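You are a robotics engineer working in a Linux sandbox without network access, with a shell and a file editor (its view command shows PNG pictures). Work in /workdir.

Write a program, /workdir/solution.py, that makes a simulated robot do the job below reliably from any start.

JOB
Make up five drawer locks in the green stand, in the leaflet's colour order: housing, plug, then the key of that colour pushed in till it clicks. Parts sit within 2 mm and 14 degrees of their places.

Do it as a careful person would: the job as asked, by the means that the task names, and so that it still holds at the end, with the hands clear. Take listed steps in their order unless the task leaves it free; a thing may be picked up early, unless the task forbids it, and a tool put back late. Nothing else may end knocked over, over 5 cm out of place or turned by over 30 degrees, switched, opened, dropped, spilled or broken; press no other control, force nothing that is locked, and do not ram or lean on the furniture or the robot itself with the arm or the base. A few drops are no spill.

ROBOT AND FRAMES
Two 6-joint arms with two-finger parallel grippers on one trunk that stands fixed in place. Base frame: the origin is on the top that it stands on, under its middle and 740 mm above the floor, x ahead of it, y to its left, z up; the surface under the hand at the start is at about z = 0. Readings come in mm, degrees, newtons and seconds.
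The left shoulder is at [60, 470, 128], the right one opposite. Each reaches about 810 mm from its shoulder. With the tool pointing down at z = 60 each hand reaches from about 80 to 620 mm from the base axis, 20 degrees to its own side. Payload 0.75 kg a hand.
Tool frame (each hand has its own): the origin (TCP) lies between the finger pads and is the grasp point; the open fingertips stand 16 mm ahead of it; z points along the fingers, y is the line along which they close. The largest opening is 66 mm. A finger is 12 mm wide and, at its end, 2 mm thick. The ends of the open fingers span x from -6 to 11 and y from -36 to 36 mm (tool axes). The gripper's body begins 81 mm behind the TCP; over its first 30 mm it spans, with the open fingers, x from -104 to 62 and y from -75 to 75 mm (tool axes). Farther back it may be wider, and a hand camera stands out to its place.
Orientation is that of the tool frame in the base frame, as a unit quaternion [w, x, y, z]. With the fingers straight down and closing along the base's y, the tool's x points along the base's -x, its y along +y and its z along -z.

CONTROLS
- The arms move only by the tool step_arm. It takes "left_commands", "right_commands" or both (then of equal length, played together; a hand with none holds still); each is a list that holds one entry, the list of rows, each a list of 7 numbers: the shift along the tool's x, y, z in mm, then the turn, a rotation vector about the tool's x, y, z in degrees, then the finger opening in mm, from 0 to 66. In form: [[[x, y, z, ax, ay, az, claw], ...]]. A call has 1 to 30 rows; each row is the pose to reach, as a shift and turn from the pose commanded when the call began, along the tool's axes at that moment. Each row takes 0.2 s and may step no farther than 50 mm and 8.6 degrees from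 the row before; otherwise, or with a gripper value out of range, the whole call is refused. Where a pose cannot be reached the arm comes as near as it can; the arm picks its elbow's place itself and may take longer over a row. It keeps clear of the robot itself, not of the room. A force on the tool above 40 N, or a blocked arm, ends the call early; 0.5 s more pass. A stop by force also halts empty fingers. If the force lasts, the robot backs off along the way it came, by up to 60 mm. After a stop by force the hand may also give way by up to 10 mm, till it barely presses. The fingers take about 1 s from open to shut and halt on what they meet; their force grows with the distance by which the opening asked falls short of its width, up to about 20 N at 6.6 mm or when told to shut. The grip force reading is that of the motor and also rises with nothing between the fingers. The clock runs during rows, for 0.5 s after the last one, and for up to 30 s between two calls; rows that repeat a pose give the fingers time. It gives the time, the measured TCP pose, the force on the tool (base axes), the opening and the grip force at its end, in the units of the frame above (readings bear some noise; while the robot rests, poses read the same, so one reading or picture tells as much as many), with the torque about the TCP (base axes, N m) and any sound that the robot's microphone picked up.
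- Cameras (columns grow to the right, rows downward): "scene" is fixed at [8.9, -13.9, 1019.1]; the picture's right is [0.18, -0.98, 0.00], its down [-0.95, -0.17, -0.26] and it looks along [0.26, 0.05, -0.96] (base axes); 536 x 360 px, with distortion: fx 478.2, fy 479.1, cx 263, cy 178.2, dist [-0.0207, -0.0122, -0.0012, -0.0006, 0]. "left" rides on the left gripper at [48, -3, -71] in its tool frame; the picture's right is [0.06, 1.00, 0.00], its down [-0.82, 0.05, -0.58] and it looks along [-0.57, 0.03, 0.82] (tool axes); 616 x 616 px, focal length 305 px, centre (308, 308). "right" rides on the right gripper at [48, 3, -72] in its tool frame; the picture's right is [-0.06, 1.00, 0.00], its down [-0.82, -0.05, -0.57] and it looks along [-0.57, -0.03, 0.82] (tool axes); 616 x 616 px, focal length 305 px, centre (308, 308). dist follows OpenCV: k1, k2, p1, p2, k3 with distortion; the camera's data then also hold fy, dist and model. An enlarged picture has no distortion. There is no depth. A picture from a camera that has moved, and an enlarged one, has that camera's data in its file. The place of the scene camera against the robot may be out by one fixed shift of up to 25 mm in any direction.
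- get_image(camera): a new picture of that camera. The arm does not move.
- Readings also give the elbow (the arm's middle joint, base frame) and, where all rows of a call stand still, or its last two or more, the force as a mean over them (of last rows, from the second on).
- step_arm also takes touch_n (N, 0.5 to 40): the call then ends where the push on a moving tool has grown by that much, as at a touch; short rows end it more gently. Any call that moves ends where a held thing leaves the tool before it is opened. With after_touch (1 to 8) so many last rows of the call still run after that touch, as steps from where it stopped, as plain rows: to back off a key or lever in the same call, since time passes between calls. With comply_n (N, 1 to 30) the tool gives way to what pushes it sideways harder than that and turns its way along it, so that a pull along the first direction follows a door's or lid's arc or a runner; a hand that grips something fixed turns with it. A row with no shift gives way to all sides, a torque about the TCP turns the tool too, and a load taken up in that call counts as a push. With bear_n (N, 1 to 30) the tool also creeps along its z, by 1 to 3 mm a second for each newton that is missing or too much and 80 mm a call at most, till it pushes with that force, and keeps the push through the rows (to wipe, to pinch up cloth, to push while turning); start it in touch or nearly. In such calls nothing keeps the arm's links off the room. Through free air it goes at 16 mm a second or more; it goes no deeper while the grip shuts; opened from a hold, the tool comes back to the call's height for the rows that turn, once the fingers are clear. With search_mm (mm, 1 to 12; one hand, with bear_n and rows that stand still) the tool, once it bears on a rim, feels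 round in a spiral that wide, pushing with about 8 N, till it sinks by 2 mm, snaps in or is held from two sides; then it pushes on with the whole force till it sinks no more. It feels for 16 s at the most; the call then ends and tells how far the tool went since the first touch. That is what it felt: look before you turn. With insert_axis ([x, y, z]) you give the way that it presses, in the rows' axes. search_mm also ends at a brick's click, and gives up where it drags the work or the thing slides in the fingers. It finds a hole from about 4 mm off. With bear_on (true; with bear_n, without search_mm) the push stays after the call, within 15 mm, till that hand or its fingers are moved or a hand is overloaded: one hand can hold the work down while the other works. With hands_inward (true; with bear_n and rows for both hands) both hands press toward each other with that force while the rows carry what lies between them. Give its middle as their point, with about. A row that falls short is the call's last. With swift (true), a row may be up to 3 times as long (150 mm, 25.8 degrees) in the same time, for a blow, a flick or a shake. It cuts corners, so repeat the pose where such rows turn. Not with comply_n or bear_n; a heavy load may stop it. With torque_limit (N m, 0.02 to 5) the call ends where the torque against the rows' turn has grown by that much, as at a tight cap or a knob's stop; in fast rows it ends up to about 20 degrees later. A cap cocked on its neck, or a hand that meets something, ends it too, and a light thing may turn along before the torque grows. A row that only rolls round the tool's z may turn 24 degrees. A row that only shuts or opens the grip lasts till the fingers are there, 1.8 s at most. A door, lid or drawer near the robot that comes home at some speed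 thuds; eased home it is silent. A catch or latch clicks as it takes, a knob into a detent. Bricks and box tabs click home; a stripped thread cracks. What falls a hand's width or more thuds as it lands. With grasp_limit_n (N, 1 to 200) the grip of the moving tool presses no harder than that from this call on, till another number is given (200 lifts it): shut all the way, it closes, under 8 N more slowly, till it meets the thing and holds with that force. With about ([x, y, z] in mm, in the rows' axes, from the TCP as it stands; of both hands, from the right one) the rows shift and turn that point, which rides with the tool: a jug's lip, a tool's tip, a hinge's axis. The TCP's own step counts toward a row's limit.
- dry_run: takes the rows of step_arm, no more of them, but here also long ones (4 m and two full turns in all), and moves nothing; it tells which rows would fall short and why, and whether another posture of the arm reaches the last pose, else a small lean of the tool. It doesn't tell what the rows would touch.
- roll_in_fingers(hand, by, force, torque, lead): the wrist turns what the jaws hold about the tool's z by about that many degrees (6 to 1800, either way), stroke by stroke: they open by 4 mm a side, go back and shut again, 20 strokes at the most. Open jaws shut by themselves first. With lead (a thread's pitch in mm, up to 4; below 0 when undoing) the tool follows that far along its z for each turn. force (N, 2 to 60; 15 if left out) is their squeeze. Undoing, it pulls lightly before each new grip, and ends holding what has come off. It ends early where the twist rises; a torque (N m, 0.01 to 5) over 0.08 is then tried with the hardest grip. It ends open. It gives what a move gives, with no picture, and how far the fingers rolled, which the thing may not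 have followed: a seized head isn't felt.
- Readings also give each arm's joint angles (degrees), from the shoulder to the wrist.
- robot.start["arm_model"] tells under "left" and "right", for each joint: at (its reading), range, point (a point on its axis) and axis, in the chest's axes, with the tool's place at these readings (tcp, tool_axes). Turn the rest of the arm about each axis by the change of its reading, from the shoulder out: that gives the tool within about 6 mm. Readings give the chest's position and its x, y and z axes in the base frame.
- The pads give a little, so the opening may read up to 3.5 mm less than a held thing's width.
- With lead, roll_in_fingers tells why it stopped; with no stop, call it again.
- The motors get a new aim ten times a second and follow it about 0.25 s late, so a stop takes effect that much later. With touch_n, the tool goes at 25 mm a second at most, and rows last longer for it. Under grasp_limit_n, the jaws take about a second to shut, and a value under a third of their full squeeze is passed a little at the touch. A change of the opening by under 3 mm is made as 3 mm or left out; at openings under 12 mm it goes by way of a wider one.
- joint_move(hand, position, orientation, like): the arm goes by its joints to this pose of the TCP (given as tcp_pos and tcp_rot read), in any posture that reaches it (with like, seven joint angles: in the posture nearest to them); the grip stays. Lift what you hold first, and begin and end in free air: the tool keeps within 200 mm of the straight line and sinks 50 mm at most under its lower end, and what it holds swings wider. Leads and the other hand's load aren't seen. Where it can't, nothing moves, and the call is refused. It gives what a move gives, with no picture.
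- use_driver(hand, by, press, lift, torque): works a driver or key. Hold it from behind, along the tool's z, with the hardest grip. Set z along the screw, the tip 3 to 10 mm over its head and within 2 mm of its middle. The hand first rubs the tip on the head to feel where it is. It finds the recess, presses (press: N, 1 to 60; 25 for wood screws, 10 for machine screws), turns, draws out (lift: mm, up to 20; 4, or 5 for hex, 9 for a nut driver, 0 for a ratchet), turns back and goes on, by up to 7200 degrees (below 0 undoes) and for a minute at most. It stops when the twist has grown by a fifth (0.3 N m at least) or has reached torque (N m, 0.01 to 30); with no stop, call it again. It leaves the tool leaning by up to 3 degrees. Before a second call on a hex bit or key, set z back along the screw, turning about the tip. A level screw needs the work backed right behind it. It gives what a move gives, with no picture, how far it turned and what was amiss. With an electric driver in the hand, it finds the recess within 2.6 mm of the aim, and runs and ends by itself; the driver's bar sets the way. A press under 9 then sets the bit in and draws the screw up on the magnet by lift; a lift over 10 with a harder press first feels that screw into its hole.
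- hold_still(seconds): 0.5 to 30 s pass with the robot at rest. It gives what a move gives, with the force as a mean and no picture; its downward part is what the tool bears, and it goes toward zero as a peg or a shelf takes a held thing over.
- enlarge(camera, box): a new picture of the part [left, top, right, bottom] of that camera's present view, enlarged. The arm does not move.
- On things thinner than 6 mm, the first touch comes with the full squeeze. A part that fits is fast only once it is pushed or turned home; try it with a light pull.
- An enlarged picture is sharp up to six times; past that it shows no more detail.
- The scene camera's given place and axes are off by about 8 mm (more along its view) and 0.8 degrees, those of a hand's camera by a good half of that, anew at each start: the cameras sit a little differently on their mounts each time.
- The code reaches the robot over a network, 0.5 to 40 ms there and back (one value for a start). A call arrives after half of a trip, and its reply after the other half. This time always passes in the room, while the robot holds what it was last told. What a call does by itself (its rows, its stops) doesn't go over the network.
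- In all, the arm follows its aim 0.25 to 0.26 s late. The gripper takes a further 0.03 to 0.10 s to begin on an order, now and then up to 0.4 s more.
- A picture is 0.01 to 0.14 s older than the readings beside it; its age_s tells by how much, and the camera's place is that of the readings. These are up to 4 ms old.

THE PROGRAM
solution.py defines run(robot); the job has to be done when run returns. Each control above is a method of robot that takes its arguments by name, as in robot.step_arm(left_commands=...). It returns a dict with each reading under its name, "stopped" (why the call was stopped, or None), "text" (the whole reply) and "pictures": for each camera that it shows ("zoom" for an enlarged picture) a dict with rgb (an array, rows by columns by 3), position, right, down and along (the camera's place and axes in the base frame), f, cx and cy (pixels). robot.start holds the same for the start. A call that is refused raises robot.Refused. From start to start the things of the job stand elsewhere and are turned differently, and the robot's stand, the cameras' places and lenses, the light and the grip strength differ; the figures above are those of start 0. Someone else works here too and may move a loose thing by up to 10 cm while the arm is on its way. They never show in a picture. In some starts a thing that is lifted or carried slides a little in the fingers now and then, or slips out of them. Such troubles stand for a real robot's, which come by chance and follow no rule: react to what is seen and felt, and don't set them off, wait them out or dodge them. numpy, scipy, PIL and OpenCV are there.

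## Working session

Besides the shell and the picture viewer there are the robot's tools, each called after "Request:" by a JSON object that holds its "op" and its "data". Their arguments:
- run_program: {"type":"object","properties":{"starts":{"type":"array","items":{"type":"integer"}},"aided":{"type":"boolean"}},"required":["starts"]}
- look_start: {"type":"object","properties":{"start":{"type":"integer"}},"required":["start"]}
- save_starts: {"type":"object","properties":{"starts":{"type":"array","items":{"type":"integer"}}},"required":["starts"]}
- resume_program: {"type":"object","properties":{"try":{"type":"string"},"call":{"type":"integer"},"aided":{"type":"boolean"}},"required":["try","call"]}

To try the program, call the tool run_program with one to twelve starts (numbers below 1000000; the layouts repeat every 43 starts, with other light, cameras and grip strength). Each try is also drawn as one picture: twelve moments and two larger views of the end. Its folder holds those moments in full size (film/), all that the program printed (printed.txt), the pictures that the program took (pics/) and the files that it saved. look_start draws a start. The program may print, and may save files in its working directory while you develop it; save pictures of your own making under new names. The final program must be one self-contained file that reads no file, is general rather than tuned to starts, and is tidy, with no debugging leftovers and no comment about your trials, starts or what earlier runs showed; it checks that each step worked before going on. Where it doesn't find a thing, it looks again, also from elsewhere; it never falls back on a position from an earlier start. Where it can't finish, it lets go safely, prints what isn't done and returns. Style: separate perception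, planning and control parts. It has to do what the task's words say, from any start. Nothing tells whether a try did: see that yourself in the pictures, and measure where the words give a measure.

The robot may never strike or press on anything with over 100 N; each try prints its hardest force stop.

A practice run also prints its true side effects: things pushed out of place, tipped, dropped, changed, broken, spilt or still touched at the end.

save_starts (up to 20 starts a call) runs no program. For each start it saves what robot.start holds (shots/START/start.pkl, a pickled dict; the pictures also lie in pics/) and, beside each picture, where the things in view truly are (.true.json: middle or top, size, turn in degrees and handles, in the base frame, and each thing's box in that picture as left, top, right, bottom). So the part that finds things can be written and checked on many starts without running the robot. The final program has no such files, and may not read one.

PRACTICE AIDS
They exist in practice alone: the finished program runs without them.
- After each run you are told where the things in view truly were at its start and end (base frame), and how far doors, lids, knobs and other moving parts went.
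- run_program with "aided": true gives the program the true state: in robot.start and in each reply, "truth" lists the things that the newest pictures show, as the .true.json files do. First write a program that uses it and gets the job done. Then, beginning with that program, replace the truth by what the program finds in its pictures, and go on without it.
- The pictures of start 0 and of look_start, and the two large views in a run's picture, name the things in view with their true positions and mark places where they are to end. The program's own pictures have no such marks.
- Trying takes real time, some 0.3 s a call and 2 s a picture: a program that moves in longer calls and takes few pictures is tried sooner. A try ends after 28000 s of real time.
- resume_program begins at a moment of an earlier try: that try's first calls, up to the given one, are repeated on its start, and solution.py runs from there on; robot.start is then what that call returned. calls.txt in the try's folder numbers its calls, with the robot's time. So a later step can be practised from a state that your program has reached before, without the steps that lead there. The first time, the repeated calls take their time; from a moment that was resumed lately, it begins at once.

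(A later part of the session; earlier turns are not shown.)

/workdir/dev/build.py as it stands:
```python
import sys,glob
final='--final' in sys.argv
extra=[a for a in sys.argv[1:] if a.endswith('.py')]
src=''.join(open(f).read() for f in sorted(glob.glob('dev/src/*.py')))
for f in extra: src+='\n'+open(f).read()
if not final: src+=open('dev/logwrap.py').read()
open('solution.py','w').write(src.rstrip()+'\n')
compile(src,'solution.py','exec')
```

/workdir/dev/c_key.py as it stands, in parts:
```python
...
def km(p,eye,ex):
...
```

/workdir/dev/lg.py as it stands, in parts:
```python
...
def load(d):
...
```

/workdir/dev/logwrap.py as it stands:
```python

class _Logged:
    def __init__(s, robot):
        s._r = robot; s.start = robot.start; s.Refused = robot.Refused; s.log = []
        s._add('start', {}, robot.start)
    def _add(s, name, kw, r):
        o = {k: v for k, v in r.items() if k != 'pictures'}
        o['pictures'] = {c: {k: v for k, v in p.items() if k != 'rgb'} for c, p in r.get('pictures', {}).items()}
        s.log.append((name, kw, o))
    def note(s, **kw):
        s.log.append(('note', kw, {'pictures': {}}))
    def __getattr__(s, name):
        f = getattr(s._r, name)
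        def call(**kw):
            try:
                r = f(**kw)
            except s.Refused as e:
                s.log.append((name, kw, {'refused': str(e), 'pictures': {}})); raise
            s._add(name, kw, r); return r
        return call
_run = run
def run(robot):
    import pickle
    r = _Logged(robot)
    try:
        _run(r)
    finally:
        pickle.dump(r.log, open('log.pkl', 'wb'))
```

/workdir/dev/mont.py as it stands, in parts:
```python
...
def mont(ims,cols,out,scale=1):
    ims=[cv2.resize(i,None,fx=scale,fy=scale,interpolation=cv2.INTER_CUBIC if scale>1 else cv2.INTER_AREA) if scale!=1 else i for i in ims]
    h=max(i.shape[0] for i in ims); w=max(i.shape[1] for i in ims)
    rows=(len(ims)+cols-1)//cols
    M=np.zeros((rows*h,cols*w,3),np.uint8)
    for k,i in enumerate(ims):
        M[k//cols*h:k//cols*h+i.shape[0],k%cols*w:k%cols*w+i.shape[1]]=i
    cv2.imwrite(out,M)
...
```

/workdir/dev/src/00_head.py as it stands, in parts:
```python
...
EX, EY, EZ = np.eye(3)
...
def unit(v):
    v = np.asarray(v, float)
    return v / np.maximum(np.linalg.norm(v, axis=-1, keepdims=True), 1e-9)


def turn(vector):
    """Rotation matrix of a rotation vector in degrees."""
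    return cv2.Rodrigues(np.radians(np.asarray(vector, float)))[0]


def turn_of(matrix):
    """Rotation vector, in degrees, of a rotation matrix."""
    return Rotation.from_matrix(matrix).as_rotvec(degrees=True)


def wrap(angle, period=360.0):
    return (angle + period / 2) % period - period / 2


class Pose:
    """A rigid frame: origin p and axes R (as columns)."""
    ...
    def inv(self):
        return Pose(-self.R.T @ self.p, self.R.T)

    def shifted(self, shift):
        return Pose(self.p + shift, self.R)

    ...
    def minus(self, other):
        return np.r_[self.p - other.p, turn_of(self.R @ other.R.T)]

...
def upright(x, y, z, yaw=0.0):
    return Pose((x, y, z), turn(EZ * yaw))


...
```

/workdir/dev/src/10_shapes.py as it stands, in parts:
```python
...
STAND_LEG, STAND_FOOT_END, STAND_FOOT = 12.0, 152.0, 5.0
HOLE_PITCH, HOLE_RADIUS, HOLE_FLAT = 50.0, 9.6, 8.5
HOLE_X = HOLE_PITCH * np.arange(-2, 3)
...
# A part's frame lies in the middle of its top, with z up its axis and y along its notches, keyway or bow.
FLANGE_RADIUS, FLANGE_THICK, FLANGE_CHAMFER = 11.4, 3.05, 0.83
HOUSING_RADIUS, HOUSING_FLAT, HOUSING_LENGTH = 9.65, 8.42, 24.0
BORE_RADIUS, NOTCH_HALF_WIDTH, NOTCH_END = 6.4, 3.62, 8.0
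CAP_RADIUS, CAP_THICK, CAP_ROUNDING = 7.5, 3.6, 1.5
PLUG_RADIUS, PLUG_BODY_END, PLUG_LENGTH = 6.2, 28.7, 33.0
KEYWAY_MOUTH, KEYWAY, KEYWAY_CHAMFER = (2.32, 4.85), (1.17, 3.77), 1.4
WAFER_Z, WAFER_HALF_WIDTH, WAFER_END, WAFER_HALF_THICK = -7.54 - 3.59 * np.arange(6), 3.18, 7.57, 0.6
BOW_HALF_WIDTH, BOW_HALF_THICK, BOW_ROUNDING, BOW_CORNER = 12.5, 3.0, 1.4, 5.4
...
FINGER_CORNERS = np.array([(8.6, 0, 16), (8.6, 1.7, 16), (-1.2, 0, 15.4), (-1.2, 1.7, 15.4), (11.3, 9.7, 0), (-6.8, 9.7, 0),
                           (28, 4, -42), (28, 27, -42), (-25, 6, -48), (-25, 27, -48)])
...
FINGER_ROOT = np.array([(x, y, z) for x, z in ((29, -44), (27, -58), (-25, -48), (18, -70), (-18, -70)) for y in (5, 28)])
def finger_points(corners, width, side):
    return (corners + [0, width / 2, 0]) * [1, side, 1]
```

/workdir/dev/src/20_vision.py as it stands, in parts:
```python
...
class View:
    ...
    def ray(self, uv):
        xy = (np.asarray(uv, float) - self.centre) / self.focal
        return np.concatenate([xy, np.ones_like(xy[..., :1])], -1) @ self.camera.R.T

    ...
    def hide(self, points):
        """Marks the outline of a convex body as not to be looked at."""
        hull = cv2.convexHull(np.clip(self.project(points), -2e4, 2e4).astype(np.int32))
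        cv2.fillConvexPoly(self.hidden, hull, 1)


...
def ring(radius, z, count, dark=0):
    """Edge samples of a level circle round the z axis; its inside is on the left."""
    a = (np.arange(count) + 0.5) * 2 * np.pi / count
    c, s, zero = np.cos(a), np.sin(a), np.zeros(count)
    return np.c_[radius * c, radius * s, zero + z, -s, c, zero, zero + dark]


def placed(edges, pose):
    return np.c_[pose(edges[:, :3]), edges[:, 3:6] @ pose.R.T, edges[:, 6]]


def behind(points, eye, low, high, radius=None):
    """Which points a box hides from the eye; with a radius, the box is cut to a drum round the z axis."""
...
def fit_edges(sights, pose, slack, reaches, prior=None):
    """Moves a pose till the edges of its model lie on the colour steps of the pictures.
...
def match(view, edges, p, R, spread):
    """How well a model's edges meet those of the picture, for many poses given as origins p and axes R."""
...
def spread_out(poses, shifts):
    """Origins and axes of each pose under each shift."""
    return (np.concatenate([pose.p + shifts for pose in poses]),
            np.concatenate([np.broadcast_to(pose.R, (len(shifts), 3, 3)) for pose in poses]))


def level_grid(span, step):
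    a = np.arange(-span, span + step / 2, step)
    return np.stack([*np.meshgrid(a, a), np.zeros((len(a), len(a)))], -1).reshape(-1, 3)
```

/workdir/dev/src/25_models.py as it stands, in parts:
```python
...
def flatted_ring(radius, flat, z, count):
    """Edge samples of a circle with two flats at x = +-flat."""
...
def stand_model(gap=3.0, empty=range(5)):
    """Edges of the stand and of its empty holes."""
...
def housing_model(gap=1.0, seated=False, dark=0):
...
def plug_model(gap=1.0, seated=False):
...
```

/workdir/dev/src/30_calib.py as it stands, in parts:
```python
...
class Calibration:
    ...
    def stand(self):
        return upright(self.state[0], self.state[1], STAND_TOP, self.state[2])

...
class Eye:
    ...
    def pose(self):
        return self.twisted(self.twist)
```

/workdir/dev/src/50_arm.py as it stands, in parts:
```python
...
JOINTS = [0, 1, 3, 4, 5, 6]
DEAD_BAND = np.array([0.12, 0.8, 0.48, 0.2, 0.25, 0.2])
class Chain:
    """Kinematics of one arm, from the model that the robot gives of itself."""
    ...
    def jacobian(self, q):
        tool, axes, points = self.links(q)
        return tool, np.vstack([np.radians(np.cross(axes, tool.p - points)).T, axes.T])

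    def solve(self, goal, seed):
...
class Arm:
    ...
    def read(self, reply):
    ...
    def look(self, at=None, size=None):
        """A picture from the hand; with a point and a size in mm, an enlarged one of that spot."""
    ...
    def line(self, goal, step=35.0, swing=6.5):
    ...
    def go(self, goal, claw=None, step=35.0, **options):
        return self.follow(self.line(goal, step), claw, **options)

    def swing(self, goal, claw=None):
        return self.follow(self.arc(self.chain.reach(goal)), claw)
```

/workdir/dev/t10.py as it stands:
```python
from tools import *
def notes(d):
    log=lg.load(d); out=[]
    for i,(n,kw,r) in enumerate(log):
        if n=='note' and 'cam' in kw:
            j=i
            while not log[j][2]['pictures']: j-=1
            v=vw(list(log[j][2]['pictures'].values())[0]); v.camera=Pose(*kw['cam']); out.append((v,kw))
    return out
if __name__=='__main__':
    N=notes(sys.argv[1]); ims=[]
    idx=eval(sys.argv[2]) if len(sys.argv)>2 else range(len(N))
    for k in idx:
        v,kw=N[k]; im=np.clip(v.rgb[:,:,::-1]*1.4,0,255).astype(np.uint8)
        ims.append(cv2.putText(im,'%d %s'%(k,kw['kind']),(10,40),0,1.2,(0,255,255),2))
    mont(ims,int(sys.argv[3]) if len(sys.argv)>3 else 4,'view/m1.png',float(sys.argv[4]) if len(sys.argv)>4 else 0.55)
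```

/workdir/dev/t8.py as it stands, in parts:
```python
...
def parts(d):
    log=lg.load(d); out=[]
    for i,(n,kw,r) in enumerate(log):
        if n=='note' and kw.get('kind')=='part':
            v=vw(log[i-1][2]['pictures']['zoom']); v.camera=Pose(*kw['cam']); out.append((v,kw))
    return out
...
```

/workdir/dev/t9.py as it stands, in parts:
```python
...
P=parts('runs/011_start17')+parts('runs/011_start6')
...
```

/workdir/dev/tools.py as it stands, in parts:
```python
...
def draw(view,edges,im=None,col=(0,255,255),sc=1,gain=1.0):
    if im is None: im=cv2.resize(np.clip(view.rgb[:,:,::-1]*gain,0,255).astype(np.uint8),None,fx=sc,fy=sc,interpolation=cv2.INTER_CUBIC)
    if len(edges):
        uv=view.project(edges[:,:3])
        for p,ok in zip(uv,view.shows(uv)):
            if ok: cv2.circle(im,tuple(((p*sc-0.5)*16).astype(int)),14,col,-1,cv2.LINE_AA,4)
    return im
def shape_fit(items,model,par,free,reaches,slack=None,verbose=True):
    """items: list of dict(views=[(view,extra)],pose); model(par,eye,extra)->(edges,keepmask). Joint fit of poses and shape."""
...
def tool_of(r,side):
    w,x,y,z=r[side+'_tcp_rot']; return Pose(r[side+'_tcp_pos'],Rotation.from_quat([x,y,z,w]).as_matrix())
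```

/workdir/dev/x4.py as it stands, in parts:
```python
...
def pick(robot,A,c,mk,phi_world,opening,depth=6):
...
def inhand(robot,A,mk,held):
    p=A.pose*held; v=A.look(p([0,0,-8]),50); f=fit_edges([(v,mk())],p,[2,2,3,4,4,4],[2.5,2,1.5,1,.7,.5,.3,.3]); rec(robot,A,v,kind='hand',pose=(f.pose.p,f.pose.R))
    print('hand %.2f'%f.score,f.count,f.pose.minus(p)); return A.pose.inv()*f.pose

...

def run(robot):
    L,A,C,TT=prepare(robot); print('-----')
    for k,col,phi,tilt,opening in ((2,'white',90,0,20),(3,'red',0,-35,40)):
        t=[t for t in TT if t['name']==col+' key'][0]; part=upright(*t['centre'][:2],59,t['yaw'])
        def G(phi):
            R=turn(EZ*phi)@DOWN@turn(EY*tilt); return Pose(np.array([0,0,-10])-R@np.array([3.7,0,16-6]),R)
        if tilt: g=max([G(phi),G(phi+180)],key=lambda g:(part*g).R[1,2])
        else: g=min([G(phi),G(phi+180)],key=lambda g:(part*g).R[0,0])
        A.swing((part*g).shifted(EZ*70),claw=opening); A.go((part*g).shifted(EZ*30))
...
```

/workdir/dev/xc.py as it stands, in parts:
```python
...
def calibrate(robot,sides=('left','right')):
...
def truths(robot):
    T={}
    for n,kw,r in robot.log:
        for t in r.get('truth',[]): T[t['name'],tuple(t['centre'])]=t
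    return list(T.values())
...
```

View /workdir/view/m1.png

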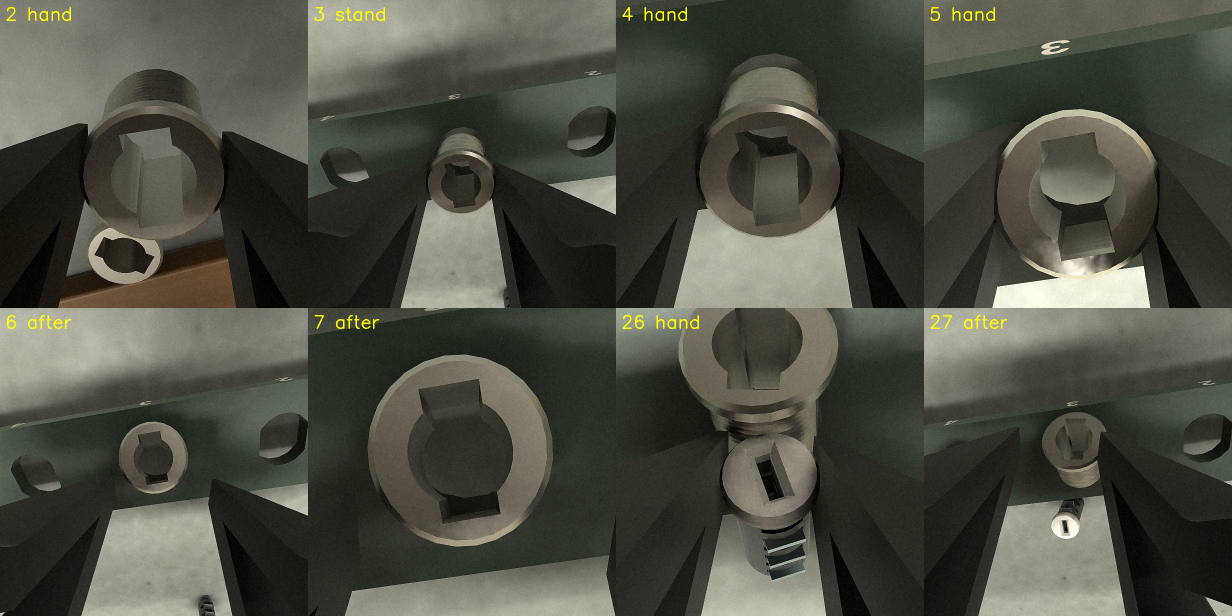

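```bash
cd /workdir && cat > dev/t11.py <<'E'
from t10 import *
for d in ('runs/013_start1','runs/014_start1'):
    log=lg.load(d); hs=[i for i,(n,kw,r) in enumerate(log) if kw.get('kind')=='stand'][:2]
    for i in hs:
        st=Pose(*log[i][1]['pose']); j=i+2; kw=log[j][1]; T=Pose(*kw['tool']); held=T.inv()*Pose(*kw['pose'])
        last=[r for n,k,r in log[:i] if n=='step_arm'][-1]; corr=T*tool_of(last,'left').inv()
        print(d,'held tilt',turn_of((st.inv()*T*held).R@turn(-EZ*(st.inv()*T*held).yaw)))
        j+=1
        while log[j][0]=='step_arm':
            r=log[j][2]; P=st.inv()*corr*tool_of(r,'left')*held; b=P([0,0,-24]); b[0]=wrap(b[0],50)
            print('   ',b,'yaw %.1f'%wrap(P.yaw,180),r['left_contact_force'],r['left_moment']); j+=1
E
python3 dev/t11.py
```

```text
runs/013_start1 held tilt [ 0.29  0.13 -0.  ]
    [ 0.1  -0.24  2.79] yaw 0.3 [1.1, -1.2, 3.0] [0.17, -0.02, 0.01]
    [ 0.36 -0.73 -0.2 ] yaw 0.0 [-0.3, -0.2, 2.1] [0.09, 0.0, 0.0]
    [-0.18 -0.28 -3.51] yaw 0.0 [0.5, -0.7, 1.9] [0.11, 0.07, 0.0]
    [-0.1  -0.53 -7.1 ] yaw 0.3 [0.2, -0.6, 3.1] [0.16, 0.02, -0.05]
    [-0.34 -0.95 -9.48] yaw 0.3 [0.2, -1.4, 2.0] [0.19, -0.02, 0.0]
    [ -0.09  -0.83 -12.79] yaw 0.3 [-0.7, -1.2, 2.8] [0.18, -0.01, 0.01]
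    [ -0.83  -0.53 -15.8 ] yaw -0.2 [1.2, -1.9, 6.7] [0.09, 0.2, 0.02]
runs/013_start1 held tilt [ 0.13  0.12 -0.  ]
    [-0.35 -0.85  0.12] yaw -0.0 [5.3, -13.0, 0.5] [0.13, 0.0, 0.03]
    [ 0.37 -0.66  5.19] yaw -0.0 [-0.4, 0.8, -5.0] [-0.12, -0.03, 0.0]
    [-0.46  0.79  1.25] yaw -0.0 [4.6, -12.2, 0.6] [0.1, 0.1, 0.01]
    [-0.27  0.05  4.58] yaw -0.0 [-3.9, 11.1, -1.4] [-0.12, -0.12, -0.01]
    [-0.24 -0.89 -0.19] yaw 0.1 [-1.2, 2.5, 2.2] [0.03, 0.06, -0.05]
    [-0.49 -0.38 -2.3 ] yaw -0.1 [0.2, -1.2, 1.8] [0.13, 0.07, 0.0]
    [ 0.22 -0.33 -6.53] yaw -0.1 [0.3, -1.6, 2.6] [0.13, 0.09, 0.01]
    [ -0.45  -0.73 -10.71] yaw 0.2 [4.2, -10.1, -0.1] [0.12, -0.04, -0.02]
    [ -0.21  -0.86 -14.1 ] yaw 0.2 [0.9, -0.4, 2.2] [0.04, -0.04, -0.01]
    [ -0.4  -0.8 -14.8] yaw -0.1 [0.8, -1.5, 2.8] [0.15, 0.1, -0.02]
runs/014_start1 held tilt [-0.03 -0.05 -0.  ]
    [0.53 0.45 1.25] yaw 0.0 [1.1, -0.9, 1.8] [0.14, 0.12, 0.06]
    [ 0.42 -0.43 -0.33] yaw -0.2 [1.2, -2.5, 11.5] [0.21, 0.11, -0.01]
    [ 0.49 -0.58 -0.43] yaw -0.1 [-0.9, 1.9, 15.8] [0.27, 0.11, -0.04]
    [ -0.37  -2.66 -11.57] yaw -0.1 [-2.5, 4.6, 9.3] [-0.12, -0.07, -0.02]
    [ -1.61  -4.95 -15.77] yaw -0.4 [-7.2, 11.3, 6.3] [-0.05, -0.06, 0.03]
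    [ -1.61  -4.94 -15.77] yaw -0.5 [-3.1, 0.4, 6.6] [0.29, 0.04, -0.01]
runs/014_start1 held tilt [ 0.15  0.1  -0.  ]
    [-0.28 -0.79  1.12] yaw -0.2 [4.6, -10.3, -0.2] [0.14, 0.0, -0.01]
    [ 0.86 -1.34  5.33] yaw 0.0 [-1.9, 2.4, -2.3] [-0.12, -0.14, -0.02]
    [ 0.71 -0.06  3.39] yaw 0.0 [3.8, -9.6, 0.2] [0.15, 0.1, 0.03]
    [-1.76  0.19  0.63] yaw -0.2 [5.0, -11.7, 0.6] [0.08, 0.16, 0.01]
    [0.97 0.7  0.55] yaw 0.0 [-4.4, 10.6, -0.4] [-0.07, -0.14, -0.01]
    [1.03 0.75 0.55] yaw -0.2 [2.7, -5.6, 11.7] [0.16, 0.03, 0.02]
    [-0.45 -0.75 -1.87] yaw -0.2 [-3.4, 9.5, 13.4] [-0.06, -0.09, -0.07]
    [ -0.42  -4.14 -14.29] yaw -0.2 [-0.4, 1.4, 11.5] [0.29, 0.16, 0.03]
    [ -0.46  -3.98 -14.39] yaw -0.3 [0.0, -2.7, 4.3] [0.22, 0.25, 0.02]
    [ -0.32  -3.84 -14.61] yaw -0.2 [-0.3, -1.8, 6.6] [0.3, 0.2, 0.01]
```

```bash
cd /workdir && cat > dev/t12.py <<'E'
from t10 import *
def chain_log(d,side):
    log=lg.load(d); st=log[0][2]; ch=Chain(st,side); cmd=tool_of(st,side); out=[]; qc=np.array(st[side+'_joint angles'])[JOINTS]
    for i,(n,kw,r) in enumerate(log):
        if n=='step_arm' and side+'_commands' in kw and 'refused' not in r:
            rows=kw[side+'_commands'][0]; row=rows[-1]; cmd=cmd*Pose(row[:3],turn(row[3:6]))
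            T=tool_of(r,side); q=np.array(r[side+'_joint angles'])[JOINTS]; q=ch.solve(T,q)
            if r['stopped']: cmd=T
            qc=ch.solve(cmd,q); _,J=ch.jacobian(q)
            tau=np.degrees(J[:3]).T@np.array(r[side+'_contact_force'])/1000+J[3:].T@np.array(r[side+'_moment'])
            out.append(dict(i=i,q=q,qc=qc,tau=tau,T=T,cmd=cmd,F=np.array(r[side+'_contact_force']),n=len(rows),t=r['time_s']))
    return out
if __name__=='__main__':
  for d,s in (('runs/013_start1','left'),('runs/014_start1','left')):
    o=chain_log(d,s); q=np.array([x['q'] for x in o]); e=np.array([x['qc']-x['q'] for x in o]); tau=np.array([x['tau'] for x in o])
    for j in range(6):
        A=np.c_[np.radians(e[:,j]),np.ones(len(e))]; c=np.linalg.lstsq(A,tau[:,j],rcond=None)[0]; print(j,c,'res %.3f'%np.std(tau[:,j]-A@c),'tau sd %.2f'%tau[:,j].std(),'e sd %.2f'%e[:,j].std())
  for x in o:
    if 78<=x['i']<=90: print(x['i'],x['cmd'].minus(x['T'])[:3],x['qc']-x['q'],x['tau'],x['F'])
E
python3 dev/t12.py
```

```text
0 [-31.41  -0.05] res 0.255 tau sd 0.27 e sd 0.17
1 [-46.19  -0.62] res 1.034 tau sd 1.22 e sd 0.80
2 [-113.36    0.02] res 1.251 tau sd 1.56 e sd 0.47
3 [-9.32  0.09] res 0.122 tau sd 0.13 e sd 0.25
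4 [15.81 -0.03] res 1.003 tau sd 1.01 e sd 0.31
5 [-0.59 -0.01] res 0.028 tau sd 0.03 e sd 0.25
0 [-2.45 -0.06] res 0.526 tau sd 0.54 e sd 2.75
1 [-1.54 -0.75] res 2.137 tau sd 2.14 e sd 2.03
2 [-10.07  -0.87] res 1.819 tau sd 1.90 e sd 3.14
3 [-2.56  0.01] res 0.194 tau sd 0.20 e sd 0.90
4 [-0.23 -0.06] res 1.056 tau sd 1.06 e sd 2.90
5 [-0.13 -0.01] res 0.036 tau sd 0.04 e sd 4.23
79 [-0.94  0.84 -2.41] [-0.15 -0.18  0.77  0.54 -0.71 -0.36] [-0.38 -0.79 -0.71 -0.07 -0.08  0.06] [ 1.1 -0.9  1.8]
80 [-1.77  0.87 -5.18] [-0.06  0.2   0.68  0.53 -0.59  0.15] [-0.02 -5.67 -3.94 -0.07 -0.39 -0.02] [ 1.2 -2.5 11.5]
81 [ -1.68   1.3  -11.07] [-0.11  0.74  0.91  0.6  -0.98  0.1 ] [ 0.06 -7.51 -3.8  -0.08  0.6  -0.05] [-0.9  1.9 15.8]
82 [ 0.02  1.18 -8.94] [-0.24  0.99  0.06  0.48 -0.12  0.05] [ 0.22 -4.45 -1.35  0.03  0.84 -0.02] [-2.5  4.6  9.3]
83 [ 5.24 -1.57 -2.56] [-0.66  0.71 -0.72  0.48 -0.23 -0.32] [ 0.97 -2.31  1.96  0.37  2.55  0.03] [-7.2 11.3  6.3]
84 [ 8.22 -0.21  4.89] [-1.03 -0.78  0.4   0.46 -1.35 -0.2 ] [ 1.34 -2.9  -1.16  0.4   0.58 -0.02] [-3.1  0.4  6.6]
87 [-0.68 -1.31  5.09] [-0.13 -0.78  0.34  0.69 -0.5  -0.3 ] [ 0.43 -0.61 -1.22  0.19 -0.6   0.03] [ 0.7 -3.7  1. ]
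88 [ 0.39 -3.88 17.72] [-0.14 -1.56 -0.79  0.74  0.34 -0.38] [ 0.39  1.89  1.    0.18 -0.18 -0.01] [-0.6 -0.5 -4.1]
```

```bash
cd /workdir && python3 - <<'E'
s=open('dev/x4.py').read()
s=s[:s.index('def run(')]
open('dev/xh.py','w').write(s)
E
cat > dev/x5.py <<'E'
def raw(A,rows,**o):
    R=A.pose.R; rr=[[*map(float,R.T@np.array(r,float)),0,0,0,A.claw] for r in rows]; q0=A.q; t0=A.reply['time_s']
    r=A.robot.step_arm(**{A.side+'_commands':[rr]},**o); A.read(r); A.lag=np.zeros(6) if r['stopped'] else np.sign(A.q-q0)*DEAD_BAND*np.clip(np.abs(A.q-q0)/0.3,0,1)
    ex={k:v for k,v in r.items() if not k.startswith(('left','right','chest','stop')) and k not in ('text','time_s','truth','pictures')}
    return r,'t%.1f %s %s'%(r['time_s']-t0,(r['stopped'] or '')[:70],str(ex)[:170] if ex else '')
def run(robot):
    L,R,C=calibrate(robot,('left',)); A=L
    robot.get_image(camera='scene'); TT=truths(robot)
    t=[t for t in TT if 'housing' in t['name'] and t['tilt']<5 and t['centre'][1]>-10 and t['centre'][0]<400][0]
    seat=C.stand*Pose((HOLE_X[2],0,FLANGE_THICK)); d=wrap(seat.yaw-t['yaw'],180); mk=housing_model
    held=pick(robot,A,np.array(t['centre'])+[0,0,12],mk,-d/2-20,36); held=inhand(robot,A,mk,held)
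    seat=min([seat,seat*upright(0,0,0,180)],key=lambda s:abs(wrap((s*held.inv()).yaw-160)))
    A.swing((seat*held.inv()).shifted(EZ*70)); A.go((seat*held.inv()).shifted(EZ*27))
    v=A.look(seat.p,120); p=A.pose*held; v.hide(p(np.vstack([ring(12,0,16),ring(12,-3,16),ring(10.5,-24.5,16)])[:,:3]))
    f=fit_edges([(v,stand_model(1.5))],C.stand,[2,2,2,.3,.3,.5],[3,2,1.5,1,.7,.5]); seat=f.pose*C.stand.inv()*seat
    def where(): return (A.pose*held)([0,0,-24])-seat([0,0,-3.05])
    for mode in ('touch','wiggle','search'):
        for off in ((0,0),(1.8,0),(0,1.8),(-1.5,-1.5)):
            goal=(seat*held.inv()).shifted([*off,0]); A.go(goal.shifted(EZ*34)); A.go(goal.shifted(EZ*25),step=3); w0=where()
            if mode=='touch': r,s=raw(A,[(0,0,-k) for k in range(1,13)],touch_n=2)
            elif mode=='wiggle':
                r,s=raw(A,[(0,0,-k) for k in range(1,5)]); w0=where()
                r,s=raw(A,[(k/9*np.cos(k*1.1),k/9*np.sin(k*1.1),0) for k in range(29)]+[(0,0,0)],bear_n=2)
            else: r,s=raw(A,[(0,0,0)]*2,bear_n=4,search_mm=3,insert_axis=list(map(float,A.pose.R.T@-EZ)))
            print(mode,w0,where(),A.force,s)
            A.go(A.pose.shifted(EZ*(12-where()[2])),step=3); held=inhand(robot,A,mk,held)
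E
python3 dev/build.py dev/xc.py dev/xh.py dev/x5.py
```

```text
(no output)
```

Request:
{"op": "run_program", "data": {"starts": [1], "aided": true}}

```text
start 1: the program ran to its end; ended at 197 s after 100 calls; force stops 0; side effects: dl shell0 is still touched; picture: runs/015_start1/film.png
truly, at the start (base frame, mm): drawer lock housing middle [166.0, 370.0, 12.0], turned -110.0 degrees; green-capped plug middle [257.0, 207.0, 17.0], turned 139.0 degrees; drawer lock housing middle [433.0, 393.0, 12.0], turned 178.0 degrees; blue-capped plug middle [406.0, 447.0, 17.0], turned 125.0 degrees; drawer lock housing middle [181.0, 200.0, 12.0], turned 69.0 degrees; white-capped plug middle [405.0, 36.0, 17.0], turned 73.0 degrees; drawer lock housing middle [214.0, 333.0, 12.0], turned -54.0 degrees; red-capped plug middle [219.0, 186.0, 17.0], turned 65.0 degrees; drawer lock housing middle [396.0, 352.0, 12.0], turned 45.0 degrees; yellow-capped plug middle [212.0, 145.0, 17.0], turned -169.0 degrees; green key middle [191.0, -245.0, 31.0], turned -125.0 degrees; blue key middle [129.0, -334.0, 31.0], turned -125.0 degrees; white key middle [170.0, -275.0, 31.0], turned -125.0 degrees; red key middle [211.0, -215.0, 31.0], turned -125.0 degrees; yellow key middle [150.0, -304.0, 31.0], turned -125.0 degrees; sealed carton middle [620.0, -446.0, 98.0], turned -91.0 degrees
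truly, at the end (base frame, mm): drawer lock housing middle [263.0, 21.0, 70.0], turned -91.0 degrees; green-capped plug middle [257.0, 207.0, 17.0], turned 139.0 degrees; drawer lock housing middle [433.0, 393.0, 12.0], turned 178.0 degrees; blue-capped plug middle [406.0, 447.0, 17.0], turned 125.0 degrees; drawer lock housing middle [181.0, 200.0, 12.0], turned 69.0 degrees; white-capped plug middle [405.0, 36.0, 17.0], turned 73.0 degrees; drawer lock housing middle [214.0, 333.0, 12.0], turned -54.0 degrees; red-capped plug middle [219.0, 186.0, 17.0], turned 65.0 degrees; drawer lock housing middle [396.0, 352.0, 12.0], turned 45.0 degrees; yellow-capped plug middle [212.0, 145.0, 17.0], turned -169.0 degrees; green key middle [191.0, -245.0, 31.0], turned -125.0 degrees; blue key middle [129.0, -334.0, 31.0], turned -125.0 degrees; white key middle [170.0, -275.0, 31.0], turned -125.0 degrees; red key middle [211.0, -215.0, 31.0], turned -125.0 degrees; yellow key middle [150.0, -304.0, 31.0], turned -125.0 degrees; leaflet middle [561.0, 32.0, 133.0], turned -87.0 degrees
found 0.73 [159.49 368.23  24.8 ] 70.4
near 0.67 [-0.05  0.19  0.01  0.19  0.47  0.04]
down [ 0.09  0.76 -1.46  0.13 -0.05  0.37] [ 0.09  0.76 -1.46  0.13 -0.05  0.37]
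w 21.2 33.2 [-0.68  0.42 -0.66  0.42 -0.06  0.5 ]
hand 0.62 173 [-0.58  0.21 -0.39  0.51  0.79  0.88]
touch [0.86 0.23 4.6 ] [0.54 0.03 0.3 ] [ 0.1 -0.3 -0.6] t2.1 stopped in row 8 (left hand): the force on the tool changed by as much 
hand 0.71 174 [-0.07 -0.21  0.11  0.13  0.14 -0.01]
touch [2.72 0.12 2.47] [ 2.83 -0.03  1.25] [ 1.2 -1.2  0.6] t1.2 stopped in row 4 (left hand): the force on the tool changed by as much 
hand 0.71 174 [ 0.11 -0.15 -0.05 -0.02 -0.01 -0.  ]
touch [-0.83  1.28  3.3 ] [-1.45  2.24  1.47] [ 0.   2.7 -0.8] t1.4 stopped in row 4 (left hand): the force on the tool changed by as much 
hand 0.69 176 [ 0.07 -0.23 -0.38  0.1   0.26  0.07]
touch [-1.27 -1.43  3.21] [-1.77 -1.61  1.52] [ 1.5 -1.6 -0.7] t1.4 stopped in row 4 (left hand): the force on the tool changed by as much 
hand 0.72 177 [-0.08 -0.18  0.07 -0.06  0.13  0.05]
wiggle [ 0.19  0.4  -0.88] [  0.51  -0.01 -16.33] [ 0.7 -2.8  6.1] t6.5  
hand 0.71 177 [ 0.27 -0.07 -0.08  0.   -0.04  0.  ]
wiggle [ 2.62 -0.5   2.39] [2.2  0.5  1.36] [-0.6 -2.3  3.2] t6.5  
hand 0.71 175 [-0.25 -0.26  0.16 -0.07 -0.39  0.13]
wiggle [-0.35  2.51  1.4 ] [-0.01  2.62  1.25] [ 1.3 -3.3  5.4] t6.5  
hand 0.70 167 [-0.11 -0.26 -0.02  0.19  0.55  0.14]
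wiggle [-1.52 -0.86  1.43] [-1.2  -0.29  1.07] [ 0.9 -3.7  6.9] t6.5  
hand 0.67 174 [ 0.12 -0.32 -0.32  0.21  3.12  0.19]
search [-1.4   0.89  5.31] [  0.58   0.37 -16.03] [-2.9 -2.9  9.3] t18.5  {'the left tool went since the first touch': [0.6, -0.2, -0.1]}
hand 0.70 182 [ 0.24  0.05 -0.47  0.23  4.54  0.73]
search [2.63 0.25 5.42] [-3.75  1.03 -4.33] [-1.8  3.5  0.7] t11.1 stopped in row 2 (left hand): it sank and bears again, or is held from {'the left tool went since the first touch': [-6.1, 0.5, -5.5]}
hand 0.33 178 [-0.98  0.03  2.61 -3.91 -2.88 -0.19]
search [1.24 1.9  4.66] [-5.19  0.3  -5.3 ] [-1.4  3.4 -1.5] t12.0 stopped in row 2 (left hand): it sank and bears again, or is held from {'the left tool went since the first touch': [-6.5, -1.2, -5.5]}
hand 0.32 166 [-0.39 -0.3   0.87 -3.72 -4.93  0.9 ]
search [-0.79 -1.88  2.86] [ -6.34   0.47 -10.34] [-1.9  3.4 -1.2] t11.5 stopped in row 2 (left hand): it sank and bears again, or is held from {'the left tool went since the first touch': [-5.8, 1.6, -8.3]}
hand 0.29 151 [ 0.42 -0.12 -0.97  2.15 -3.3   0.96]
```

```bash
cd /workdir
cat > dev/t13.py <<'E'
from t10 import *
for d in ('runs/013_start1','runs/014_start1'):
    N=notes(d); A=[k for k,(v,kw) in enumerate(N) if kw['kind']=='after' and 'stand' in kw][::2]
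    for n,k in enumerate(A):
        if d[5:8]=='014' and n%2==0: continue
        (v,kw),(z,_)=N[k],N[k+1]; T=Pose(*kw['tool'])
        for w in (v,z):
            for side in (1,-1):
                for c in (FINGER_CORNERS,FINGER_ROOT): w.hide(T(finger_points(c,kw['width'],side)))
            w.hidden=cv2.dilate(w.hidden,np.ones((9,9),np.uint8))
        f=fit_edges([(v,stand_model(1.0,[0,1,4]+([3] if n==0 else [])))],Pose(*kw['stand']),[3,3,3,.5,.5,.5],[3,2,1.5,1,.7,.5,.4]); st=f.pose
        g=st*Pose((HOLE_X[2+n%2],0,3.05)); h=fit_edges([(z,housing_model(seated=True))],g,[2,2,3,1,1,3],[2,1.5,1,.7,.5,.3,.3])
        s='%.2f H %.2f %s'%(f.score,h.score,g.inv()(h.pose.p)); sight=g.R.T@unit(g.p-z.camera.p)
        if n>=2:
            g=g*Pose((0,0,3.6)); p=fit_edges([(z,plug_model(seated=True))],g,[2,2,3,1,1,3],[2,1.5,1,.7,.5,.3,.3]); s+=' P %.2f %s'%(p.score,g.inv()(p.pose.p))
        print(s,'sight',sight,'dist %.0f'%np.linalg.norm(g.p-z.camera.p),np.sqrt(np.diag(np.linalg.inv(f.information)))[:3])
E
python3 dev/t13.py
```

```text
0.63 H 0.78 [-0.29  0.   -0.34] sight [ 0.09  0.37 -0.92] dist 115 [0.02 0.06 0.07]
0.68 H 0.77 [ 0.3   0.13 -0.17] sight [ 0.08  0.38 -0.92] dist 116 [0.05 0.13 0.19]
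0.63 H 0.58 [-0.08 -0.05 -0.45] P 0.71 [-0.09  0.52 -1.51] sight [ 0.08  0.38 -0.92] dist 117 [0.04 0.07 0.14]
0.69 H 0.64 [ 0.17 -0.21 -0.25] P 0.73 [ 0.33  0.3  -1.68] sight [ 0.07  0.37 -0.93] dist 116 [0.07 0.1  0.31]
0.69 H 0.28 [0.82 0.95 1.17] sight [ 0.08  0.38 -0.92] dist 107 [0.05 0.1  0.19]
0.67 H 0.63 [-0.5  -0.13 -0.23] P 0.74 [-0.37  0.54 -1.67] sight [ 0.07  0.37 -0.93] dist 113 [0.07 0.14 0.31]
```

```bash
cd /workdir && python3 - <<'E'
s=open('dev/src/10_shapes.py').read()
s=s.replace('7.5, 3.6, 1.5','7.39, 3.55, 1.5').replace('6.2, 28.7, 33.0','6.11, 28.3, 33.0').replace('(2.32, 4.85), (1.17, 3.77), 1.4','(2.28, 4.78), (1.15, 3.71), 1.4').replace('-7.54 - 3.59 * np.arange(6), 3.18, 7.57, 0.6','-7.43 - 3.54 * np.arange(6), 3.13, 7.46, 0.6').replace('11.4, 3.05, 0.83','11.38, 3.05, 0.83')
open('dev/src/10_shapes.py','w').write(s)
E
cat > dev/t13.py <<'E'
from t10 import *
def hide_fingers(w,kw):
    T=Pose(*kw['tool'])
    for side in (1,-1):
        for c in (FINGER_CORNERS,FINGER_ROOT): w.hide(T(finger_points(c,kw['width'],side)))
    w.hidden=cv2.dilate(w.hidden,np.ones((9,9),np.uint8))
def sm(p,eye,ex):
    x,y=p['L'],p['W']; parts=[line((-x,s*y,0),(x,s*y,0),200) for s in (1,-1)]+[line((-118,s*y,-p['T']),(118,s*y,-p['T']),150) for s in (1,-1)]+[line((s*x,-y,0),(s*x,y,0),30) for s in (1,-1)]
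    for h in ex: parts.append(placed(flatted_ring(p['r'],p['f'],0,64),Pose((HOLE_X[h],0,0))))
    e=np.vstack(parts); return e,~behind(e[:,:3],eye,(-x,-y,-p['T']),(x,y,0))
if __name__=='__main__':
    items=[]
    for d,emp in (('runs/013_start1',[0,1,4]),('runs/012_start1',[2,3,4]),('runs/014_start1',[0,1,4])):
        for v,kw in notes(d):
            if kw['kind']=='stand':
                hide_fingers(v,kw); v.hide(Pose(*kw['tool'])(np.array([(x,y,z) for x in (-9,17) for y in (-13,13) for z in (5,42)])))
                items.append(dict(views=[(v,emp)],pose=Pose(*kw['pose']),prior=Pose(*kw['pose']),slack=[2,2,2,.4,.4,.5]))
    for d in ('runs/013_start1',):
        log=lg.load(d)
    par=shape_fit(items,sm,dict(L=130,W=20,T=8,r=9.8,f=8.7),['L','W','T','r','f'],[1.5,1,1,.7,.7,.5,.5,.4,.3])
    ims=[]
    for it in items[:2]+items[4:5]:
        v,ex=it['views'][0]; e,k=sm(par,it['pose'].inv()(v.camera.p),ex); ims.append(draw(v,placed(e[k],it['pose']),gain=1.8,sc=1))
    N=notes('runs/014_start1'); ims+=[np.clip(N[k][0].rgb[:,:,::-1]*1.8,0,255).astype(np.uint8) for k in (50,51,52)]
    mont(ims,3,'view/m1.png',0.85)
E
python3 dev/t13.py
```

```text
score 0.74 L=129.89(1.43) W=19.99(0.10) T=8.23(0.11) r=9.88(0.05) f=8.73(0.05)
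```

View /workdir/view/m1.png

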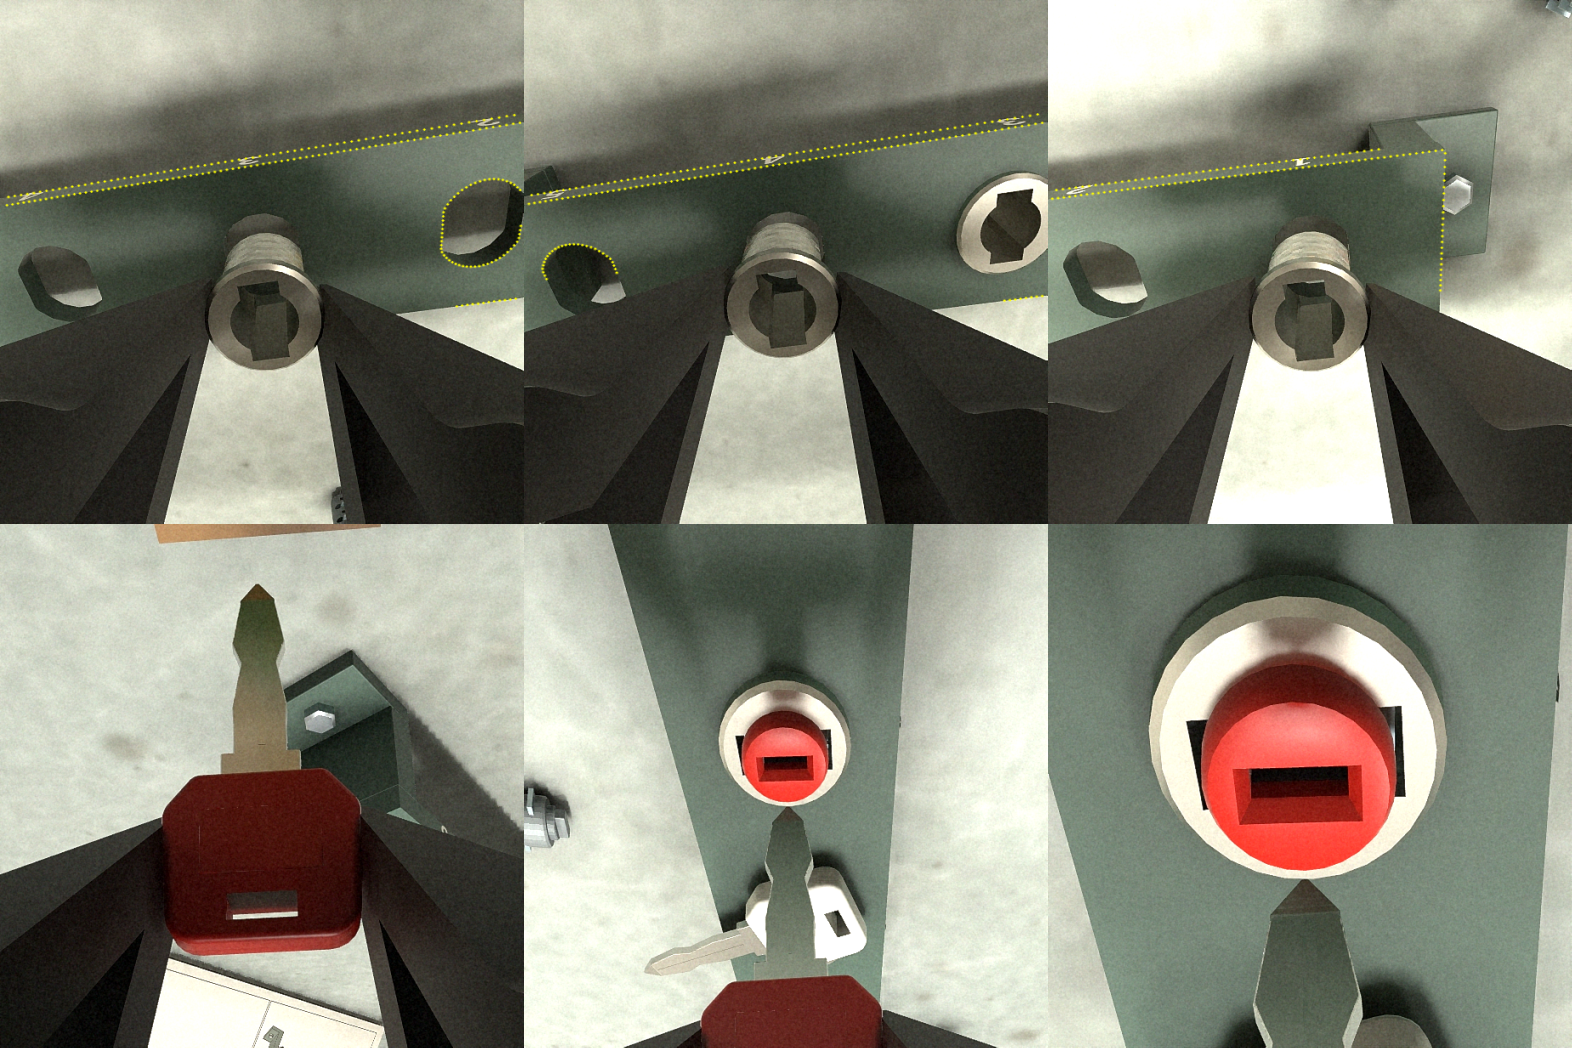

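```bash
cd /workdir && sed -i 's/HOLE_PITCH, HOLE_RADIUS, HOLE_FLAT = 50.0, 9.6, 8.5/HOLE_PITCH, HOLE_RADIUS, HOLE_FLAT = 50.0, 9.88, 8.73/' dev/src/10_shapes.py && cat > dev/c_key2.py <<'E'
from t13 import *
import c_key
def blade(p,eye):
    x=np.sign(eye[0])*p['bx']; prof=[(p['y0'],-p['z2']),(p['y0'],-p['q0']),(p['bl'],-p['q0']),(p['bl'],-p['q1']),(p['y2'],-p['q2']),(p['y3'],-p['q3']),(p['y4'],-p['q4'])]
    pts=[(x,y,z) for y,z in prof]+[(0,p['y5'],-p['L'])]; out=[]
    for s in (1,-1):
        for (a,b),n in zip(zip(pts,pts[1:]),(4,2,12,8,5,10,5)): out.append(line(np.array(a)*[1,s,1],np.array(b)*[1,s,1],n))
    return out
c_key.blade=blade
KP=dict(a=12.5,b=3,rho=1.4,rc=5.4,z1=17.6,a2=8,z2=23,sy=4.2,s0=3,s1=6.2,bx=0.9,y0=5.3,q0=27,bl=3.5,q1=36,y2=2.6,q2=42,y3=3.5,q3=45.5,y4=2.3,q4=53,y5=0.1,L=56)
N=notes('runs/014_start1'); items=[]
v,kw=N[50]; hide_fingers(v,kw); p=Pose(*kw['pose']); m=lambda eye:(lambda e,k:e[k])(*c_key.km(KP,eye,0))
f=fit_edges([(v,m)],p,[2,2,2,2,2,2],[2,1.5,1,.7,.5,.3]); print(f.score,f.pose.minus(p))
for uv in [(257,584),(241,601),(274,600),(233,645),(283,641),(240,667),(278,665),(233,703),(286,700),(234,753),(287,750),(221,755),(300,750),(192,775),(329,770),(165,815),(361,805)]:
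    r=f.pose.R.T@v.ray((np.array(uv)-[0,524])/0.85); e=f.pose.inv()(v.camera.p); print(e+r*(np.sign(e[0])*0.9-e[0])/r[0],end='')
items.append(dict(views=[(v,1)],pose=f.pose,prior=p,slack=[2,2,2,1,1,1]))
held=Pose(*kw['tool']).inv()*f.pose
v,kw=N[51]; hide_fingers(v,kw); p=Pose(*kw['tool'])*held; items.append(dict(views=[(v,1)],pose=p,prior=p,slack=[.3]*6))
for v,kw in notes('runs/013_start1'):
    if kw['kind']!='key': continue
    t=kw['truth']; g=upright(*t['centre'][:2],59,t['yaw']); sh=level_grid(12,1); s=match(v,m(g.inv()(v.camera.p)),*spread_out([g],sh),12); g=g.shifted(sh[s.argmax()])
    items.append(dict(views=[(v,0)],pose=fit_edges([(v,m)],g,[2,2,1,1,1,2],[2,1.5,1,.7,.5]).pose,prior=g,slack=[3,3,2,1,1,3]))
print()
par=shape_fit(items,c_key.km,KP,['b','rho','rc','z1','a2','z2','sy','s0','s1','y0','q0','bl','q1','y2','q2','y3','q3','y4','q4','L'],[1.5,1.5,1,1,1,.7,.7,.5,.5,.4,.3,.3])
ims=[]
for it in items[:2]:
    v=it['views'][0][0]; e,k=c_key.km(par,it['pose'].inv()(v.camera.p),1); ims.append(draw(v,placed(e[k],it['pose']),gain=1.5)[:,130:480]); print(it['pose'].minus(it['prior']))
mont(ims,2,'view/m1.png',1.2)
E
python3 dev/c_key2.py
```

```text
0.6201262569565479 [ 0.08 -0.77 -0.52  3.97 -3.76 -1.08]
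[  0.9   -0.04 -62.38][  0.9    2.52 -58.6 ][  0.9   -2.65 -58.41][  0.9    3.78 -48.89][  0.9   -3.78 -49.18][  0.9    2.74 -44.19][  0.9   -2.89 -44.19][  0.9    3.77 -37.06][  0.9   -3.85 -37.1 ][  0.9    3.63 -27.72][  0.9   -3.69 -27.77][  0.9    5.42 -27.49][  0.9   -5.47 -27.65][  0.9    9.34 -24.22][  0.9   -9.24 -23.87][  0.9   12.75 -17.71][  0.9  -13.09 -17.72]
score 0.75 b=2.99(0.01) rho=1.25(0.06) rc=5.15(0.08) z1=17.35(0.12) a2=8.18(0.06) z2=22.56(0.10) sy=4.28(0.03) s0=3.19(0.07) s1=6.30(0.06) y0=5.50(0.05) q0=27.10(0.14) bl=3.74(0.02) q1=36.34(0.37) y2=2.50(0.05) q2=43.50(0.29) y3=3.82(0.05) q3=46.97(0.34) y4=3.26(0.06) q4=51.46(0.35) L=52.75(0.37)
[ 0.64  0.01 -0.9   1.95 -2.17 -0.45]
[-0.05 -0.18 -0.2  -0.22 -0.03  0.16]
```

View /workdir/view/m1.png

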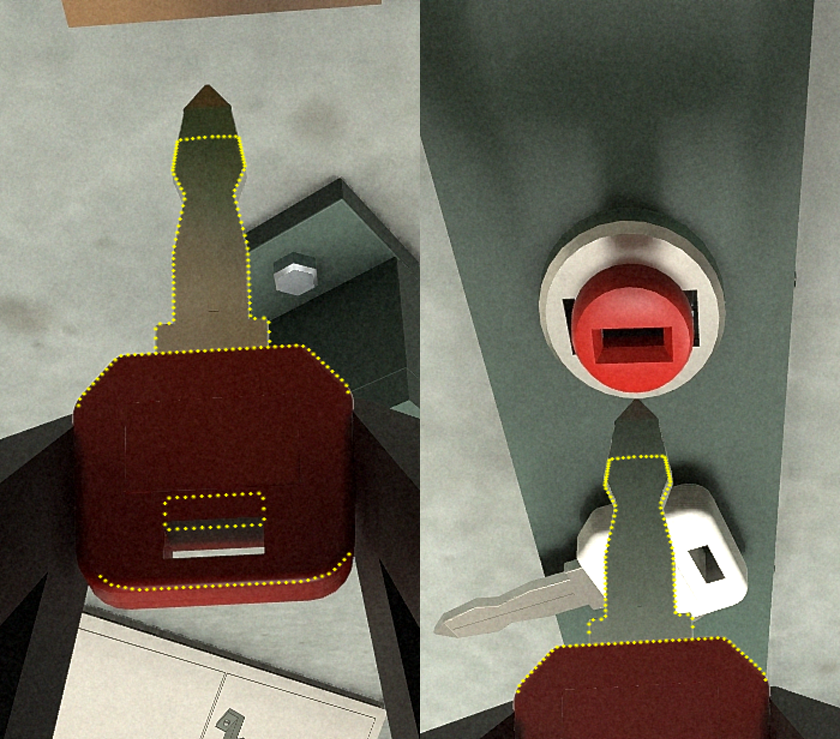

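```bash
cd /workdir && cat > dev/t14.py <<'E'
from t13 import *
import c_key
KP=dict(a=12.5,b=3,rho=1.4,rc=5.4,z1=17.6,a2=8,z2=23,sy=4.2,s0=3,s1=6.2)
N=notes('runs/014_start1'); st=Pose(*N[40][1]['stand']); m=lambda eye:(lambda e,k:e[k])(*c_key.km(KP,eye,0)); ims=[]
for k in (54,53,51):
    v,kw=N[k]; hide_fingers(v,kw); g=st*Pose((50,0,3.05))
    h=fit_edges([(v,housing_model(seated=True))],g,[2,2,1,.3,.3,1],[2,1.5,1,.7,.5,.3,.3]); print(h.score,h.pose.minus(g))
    key=h.pose*Pose((0,0,3.55+27.5)); e=key.inv()(v.camera.p); print('eye',e)
    im=draw(v,placed(m(e),key),gain=1.8); im=draw(v,placed(housing_model(seated=True)(h.pose.inv()(v.camera.p)),h.pose),im,(255,255,0))
    if k==51:
        p=Pose(*kw['tool'])*Pose(*N[50][1]['tool']).inv()*Pose(*N[50][1]['pose']); print(h.pose.inv()(p([0,0,-56])))
        im=draw(v,placed(np.vstack([m(p.inv()(v.camera.p)),line((0,0,-23),(0,0,-56),20)]),p),im,(0,255,0))
    ims.append(im[:,100:520])
mont(ims,3,'view/m1.png',1)
E
python3 dev/t14.py
```

```text
0.30246708455629506 [ 0.69 -0.33  0.96 -0.05 -0.08 -1.05]
eye [72.22 -2.35 59.87]
0.2921189494011324 [ 0.68  0.8  -0.25 -0.23  0.03 -0.65]
eye [74.6  -4.57 22.08]
0.6465085918592587 [ 0.99  0.45 -0.23 -0.18  0.01  0.41]
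eye [79.18 -7.95 73.17]
[ 0.8  -1.45 15.11]
```

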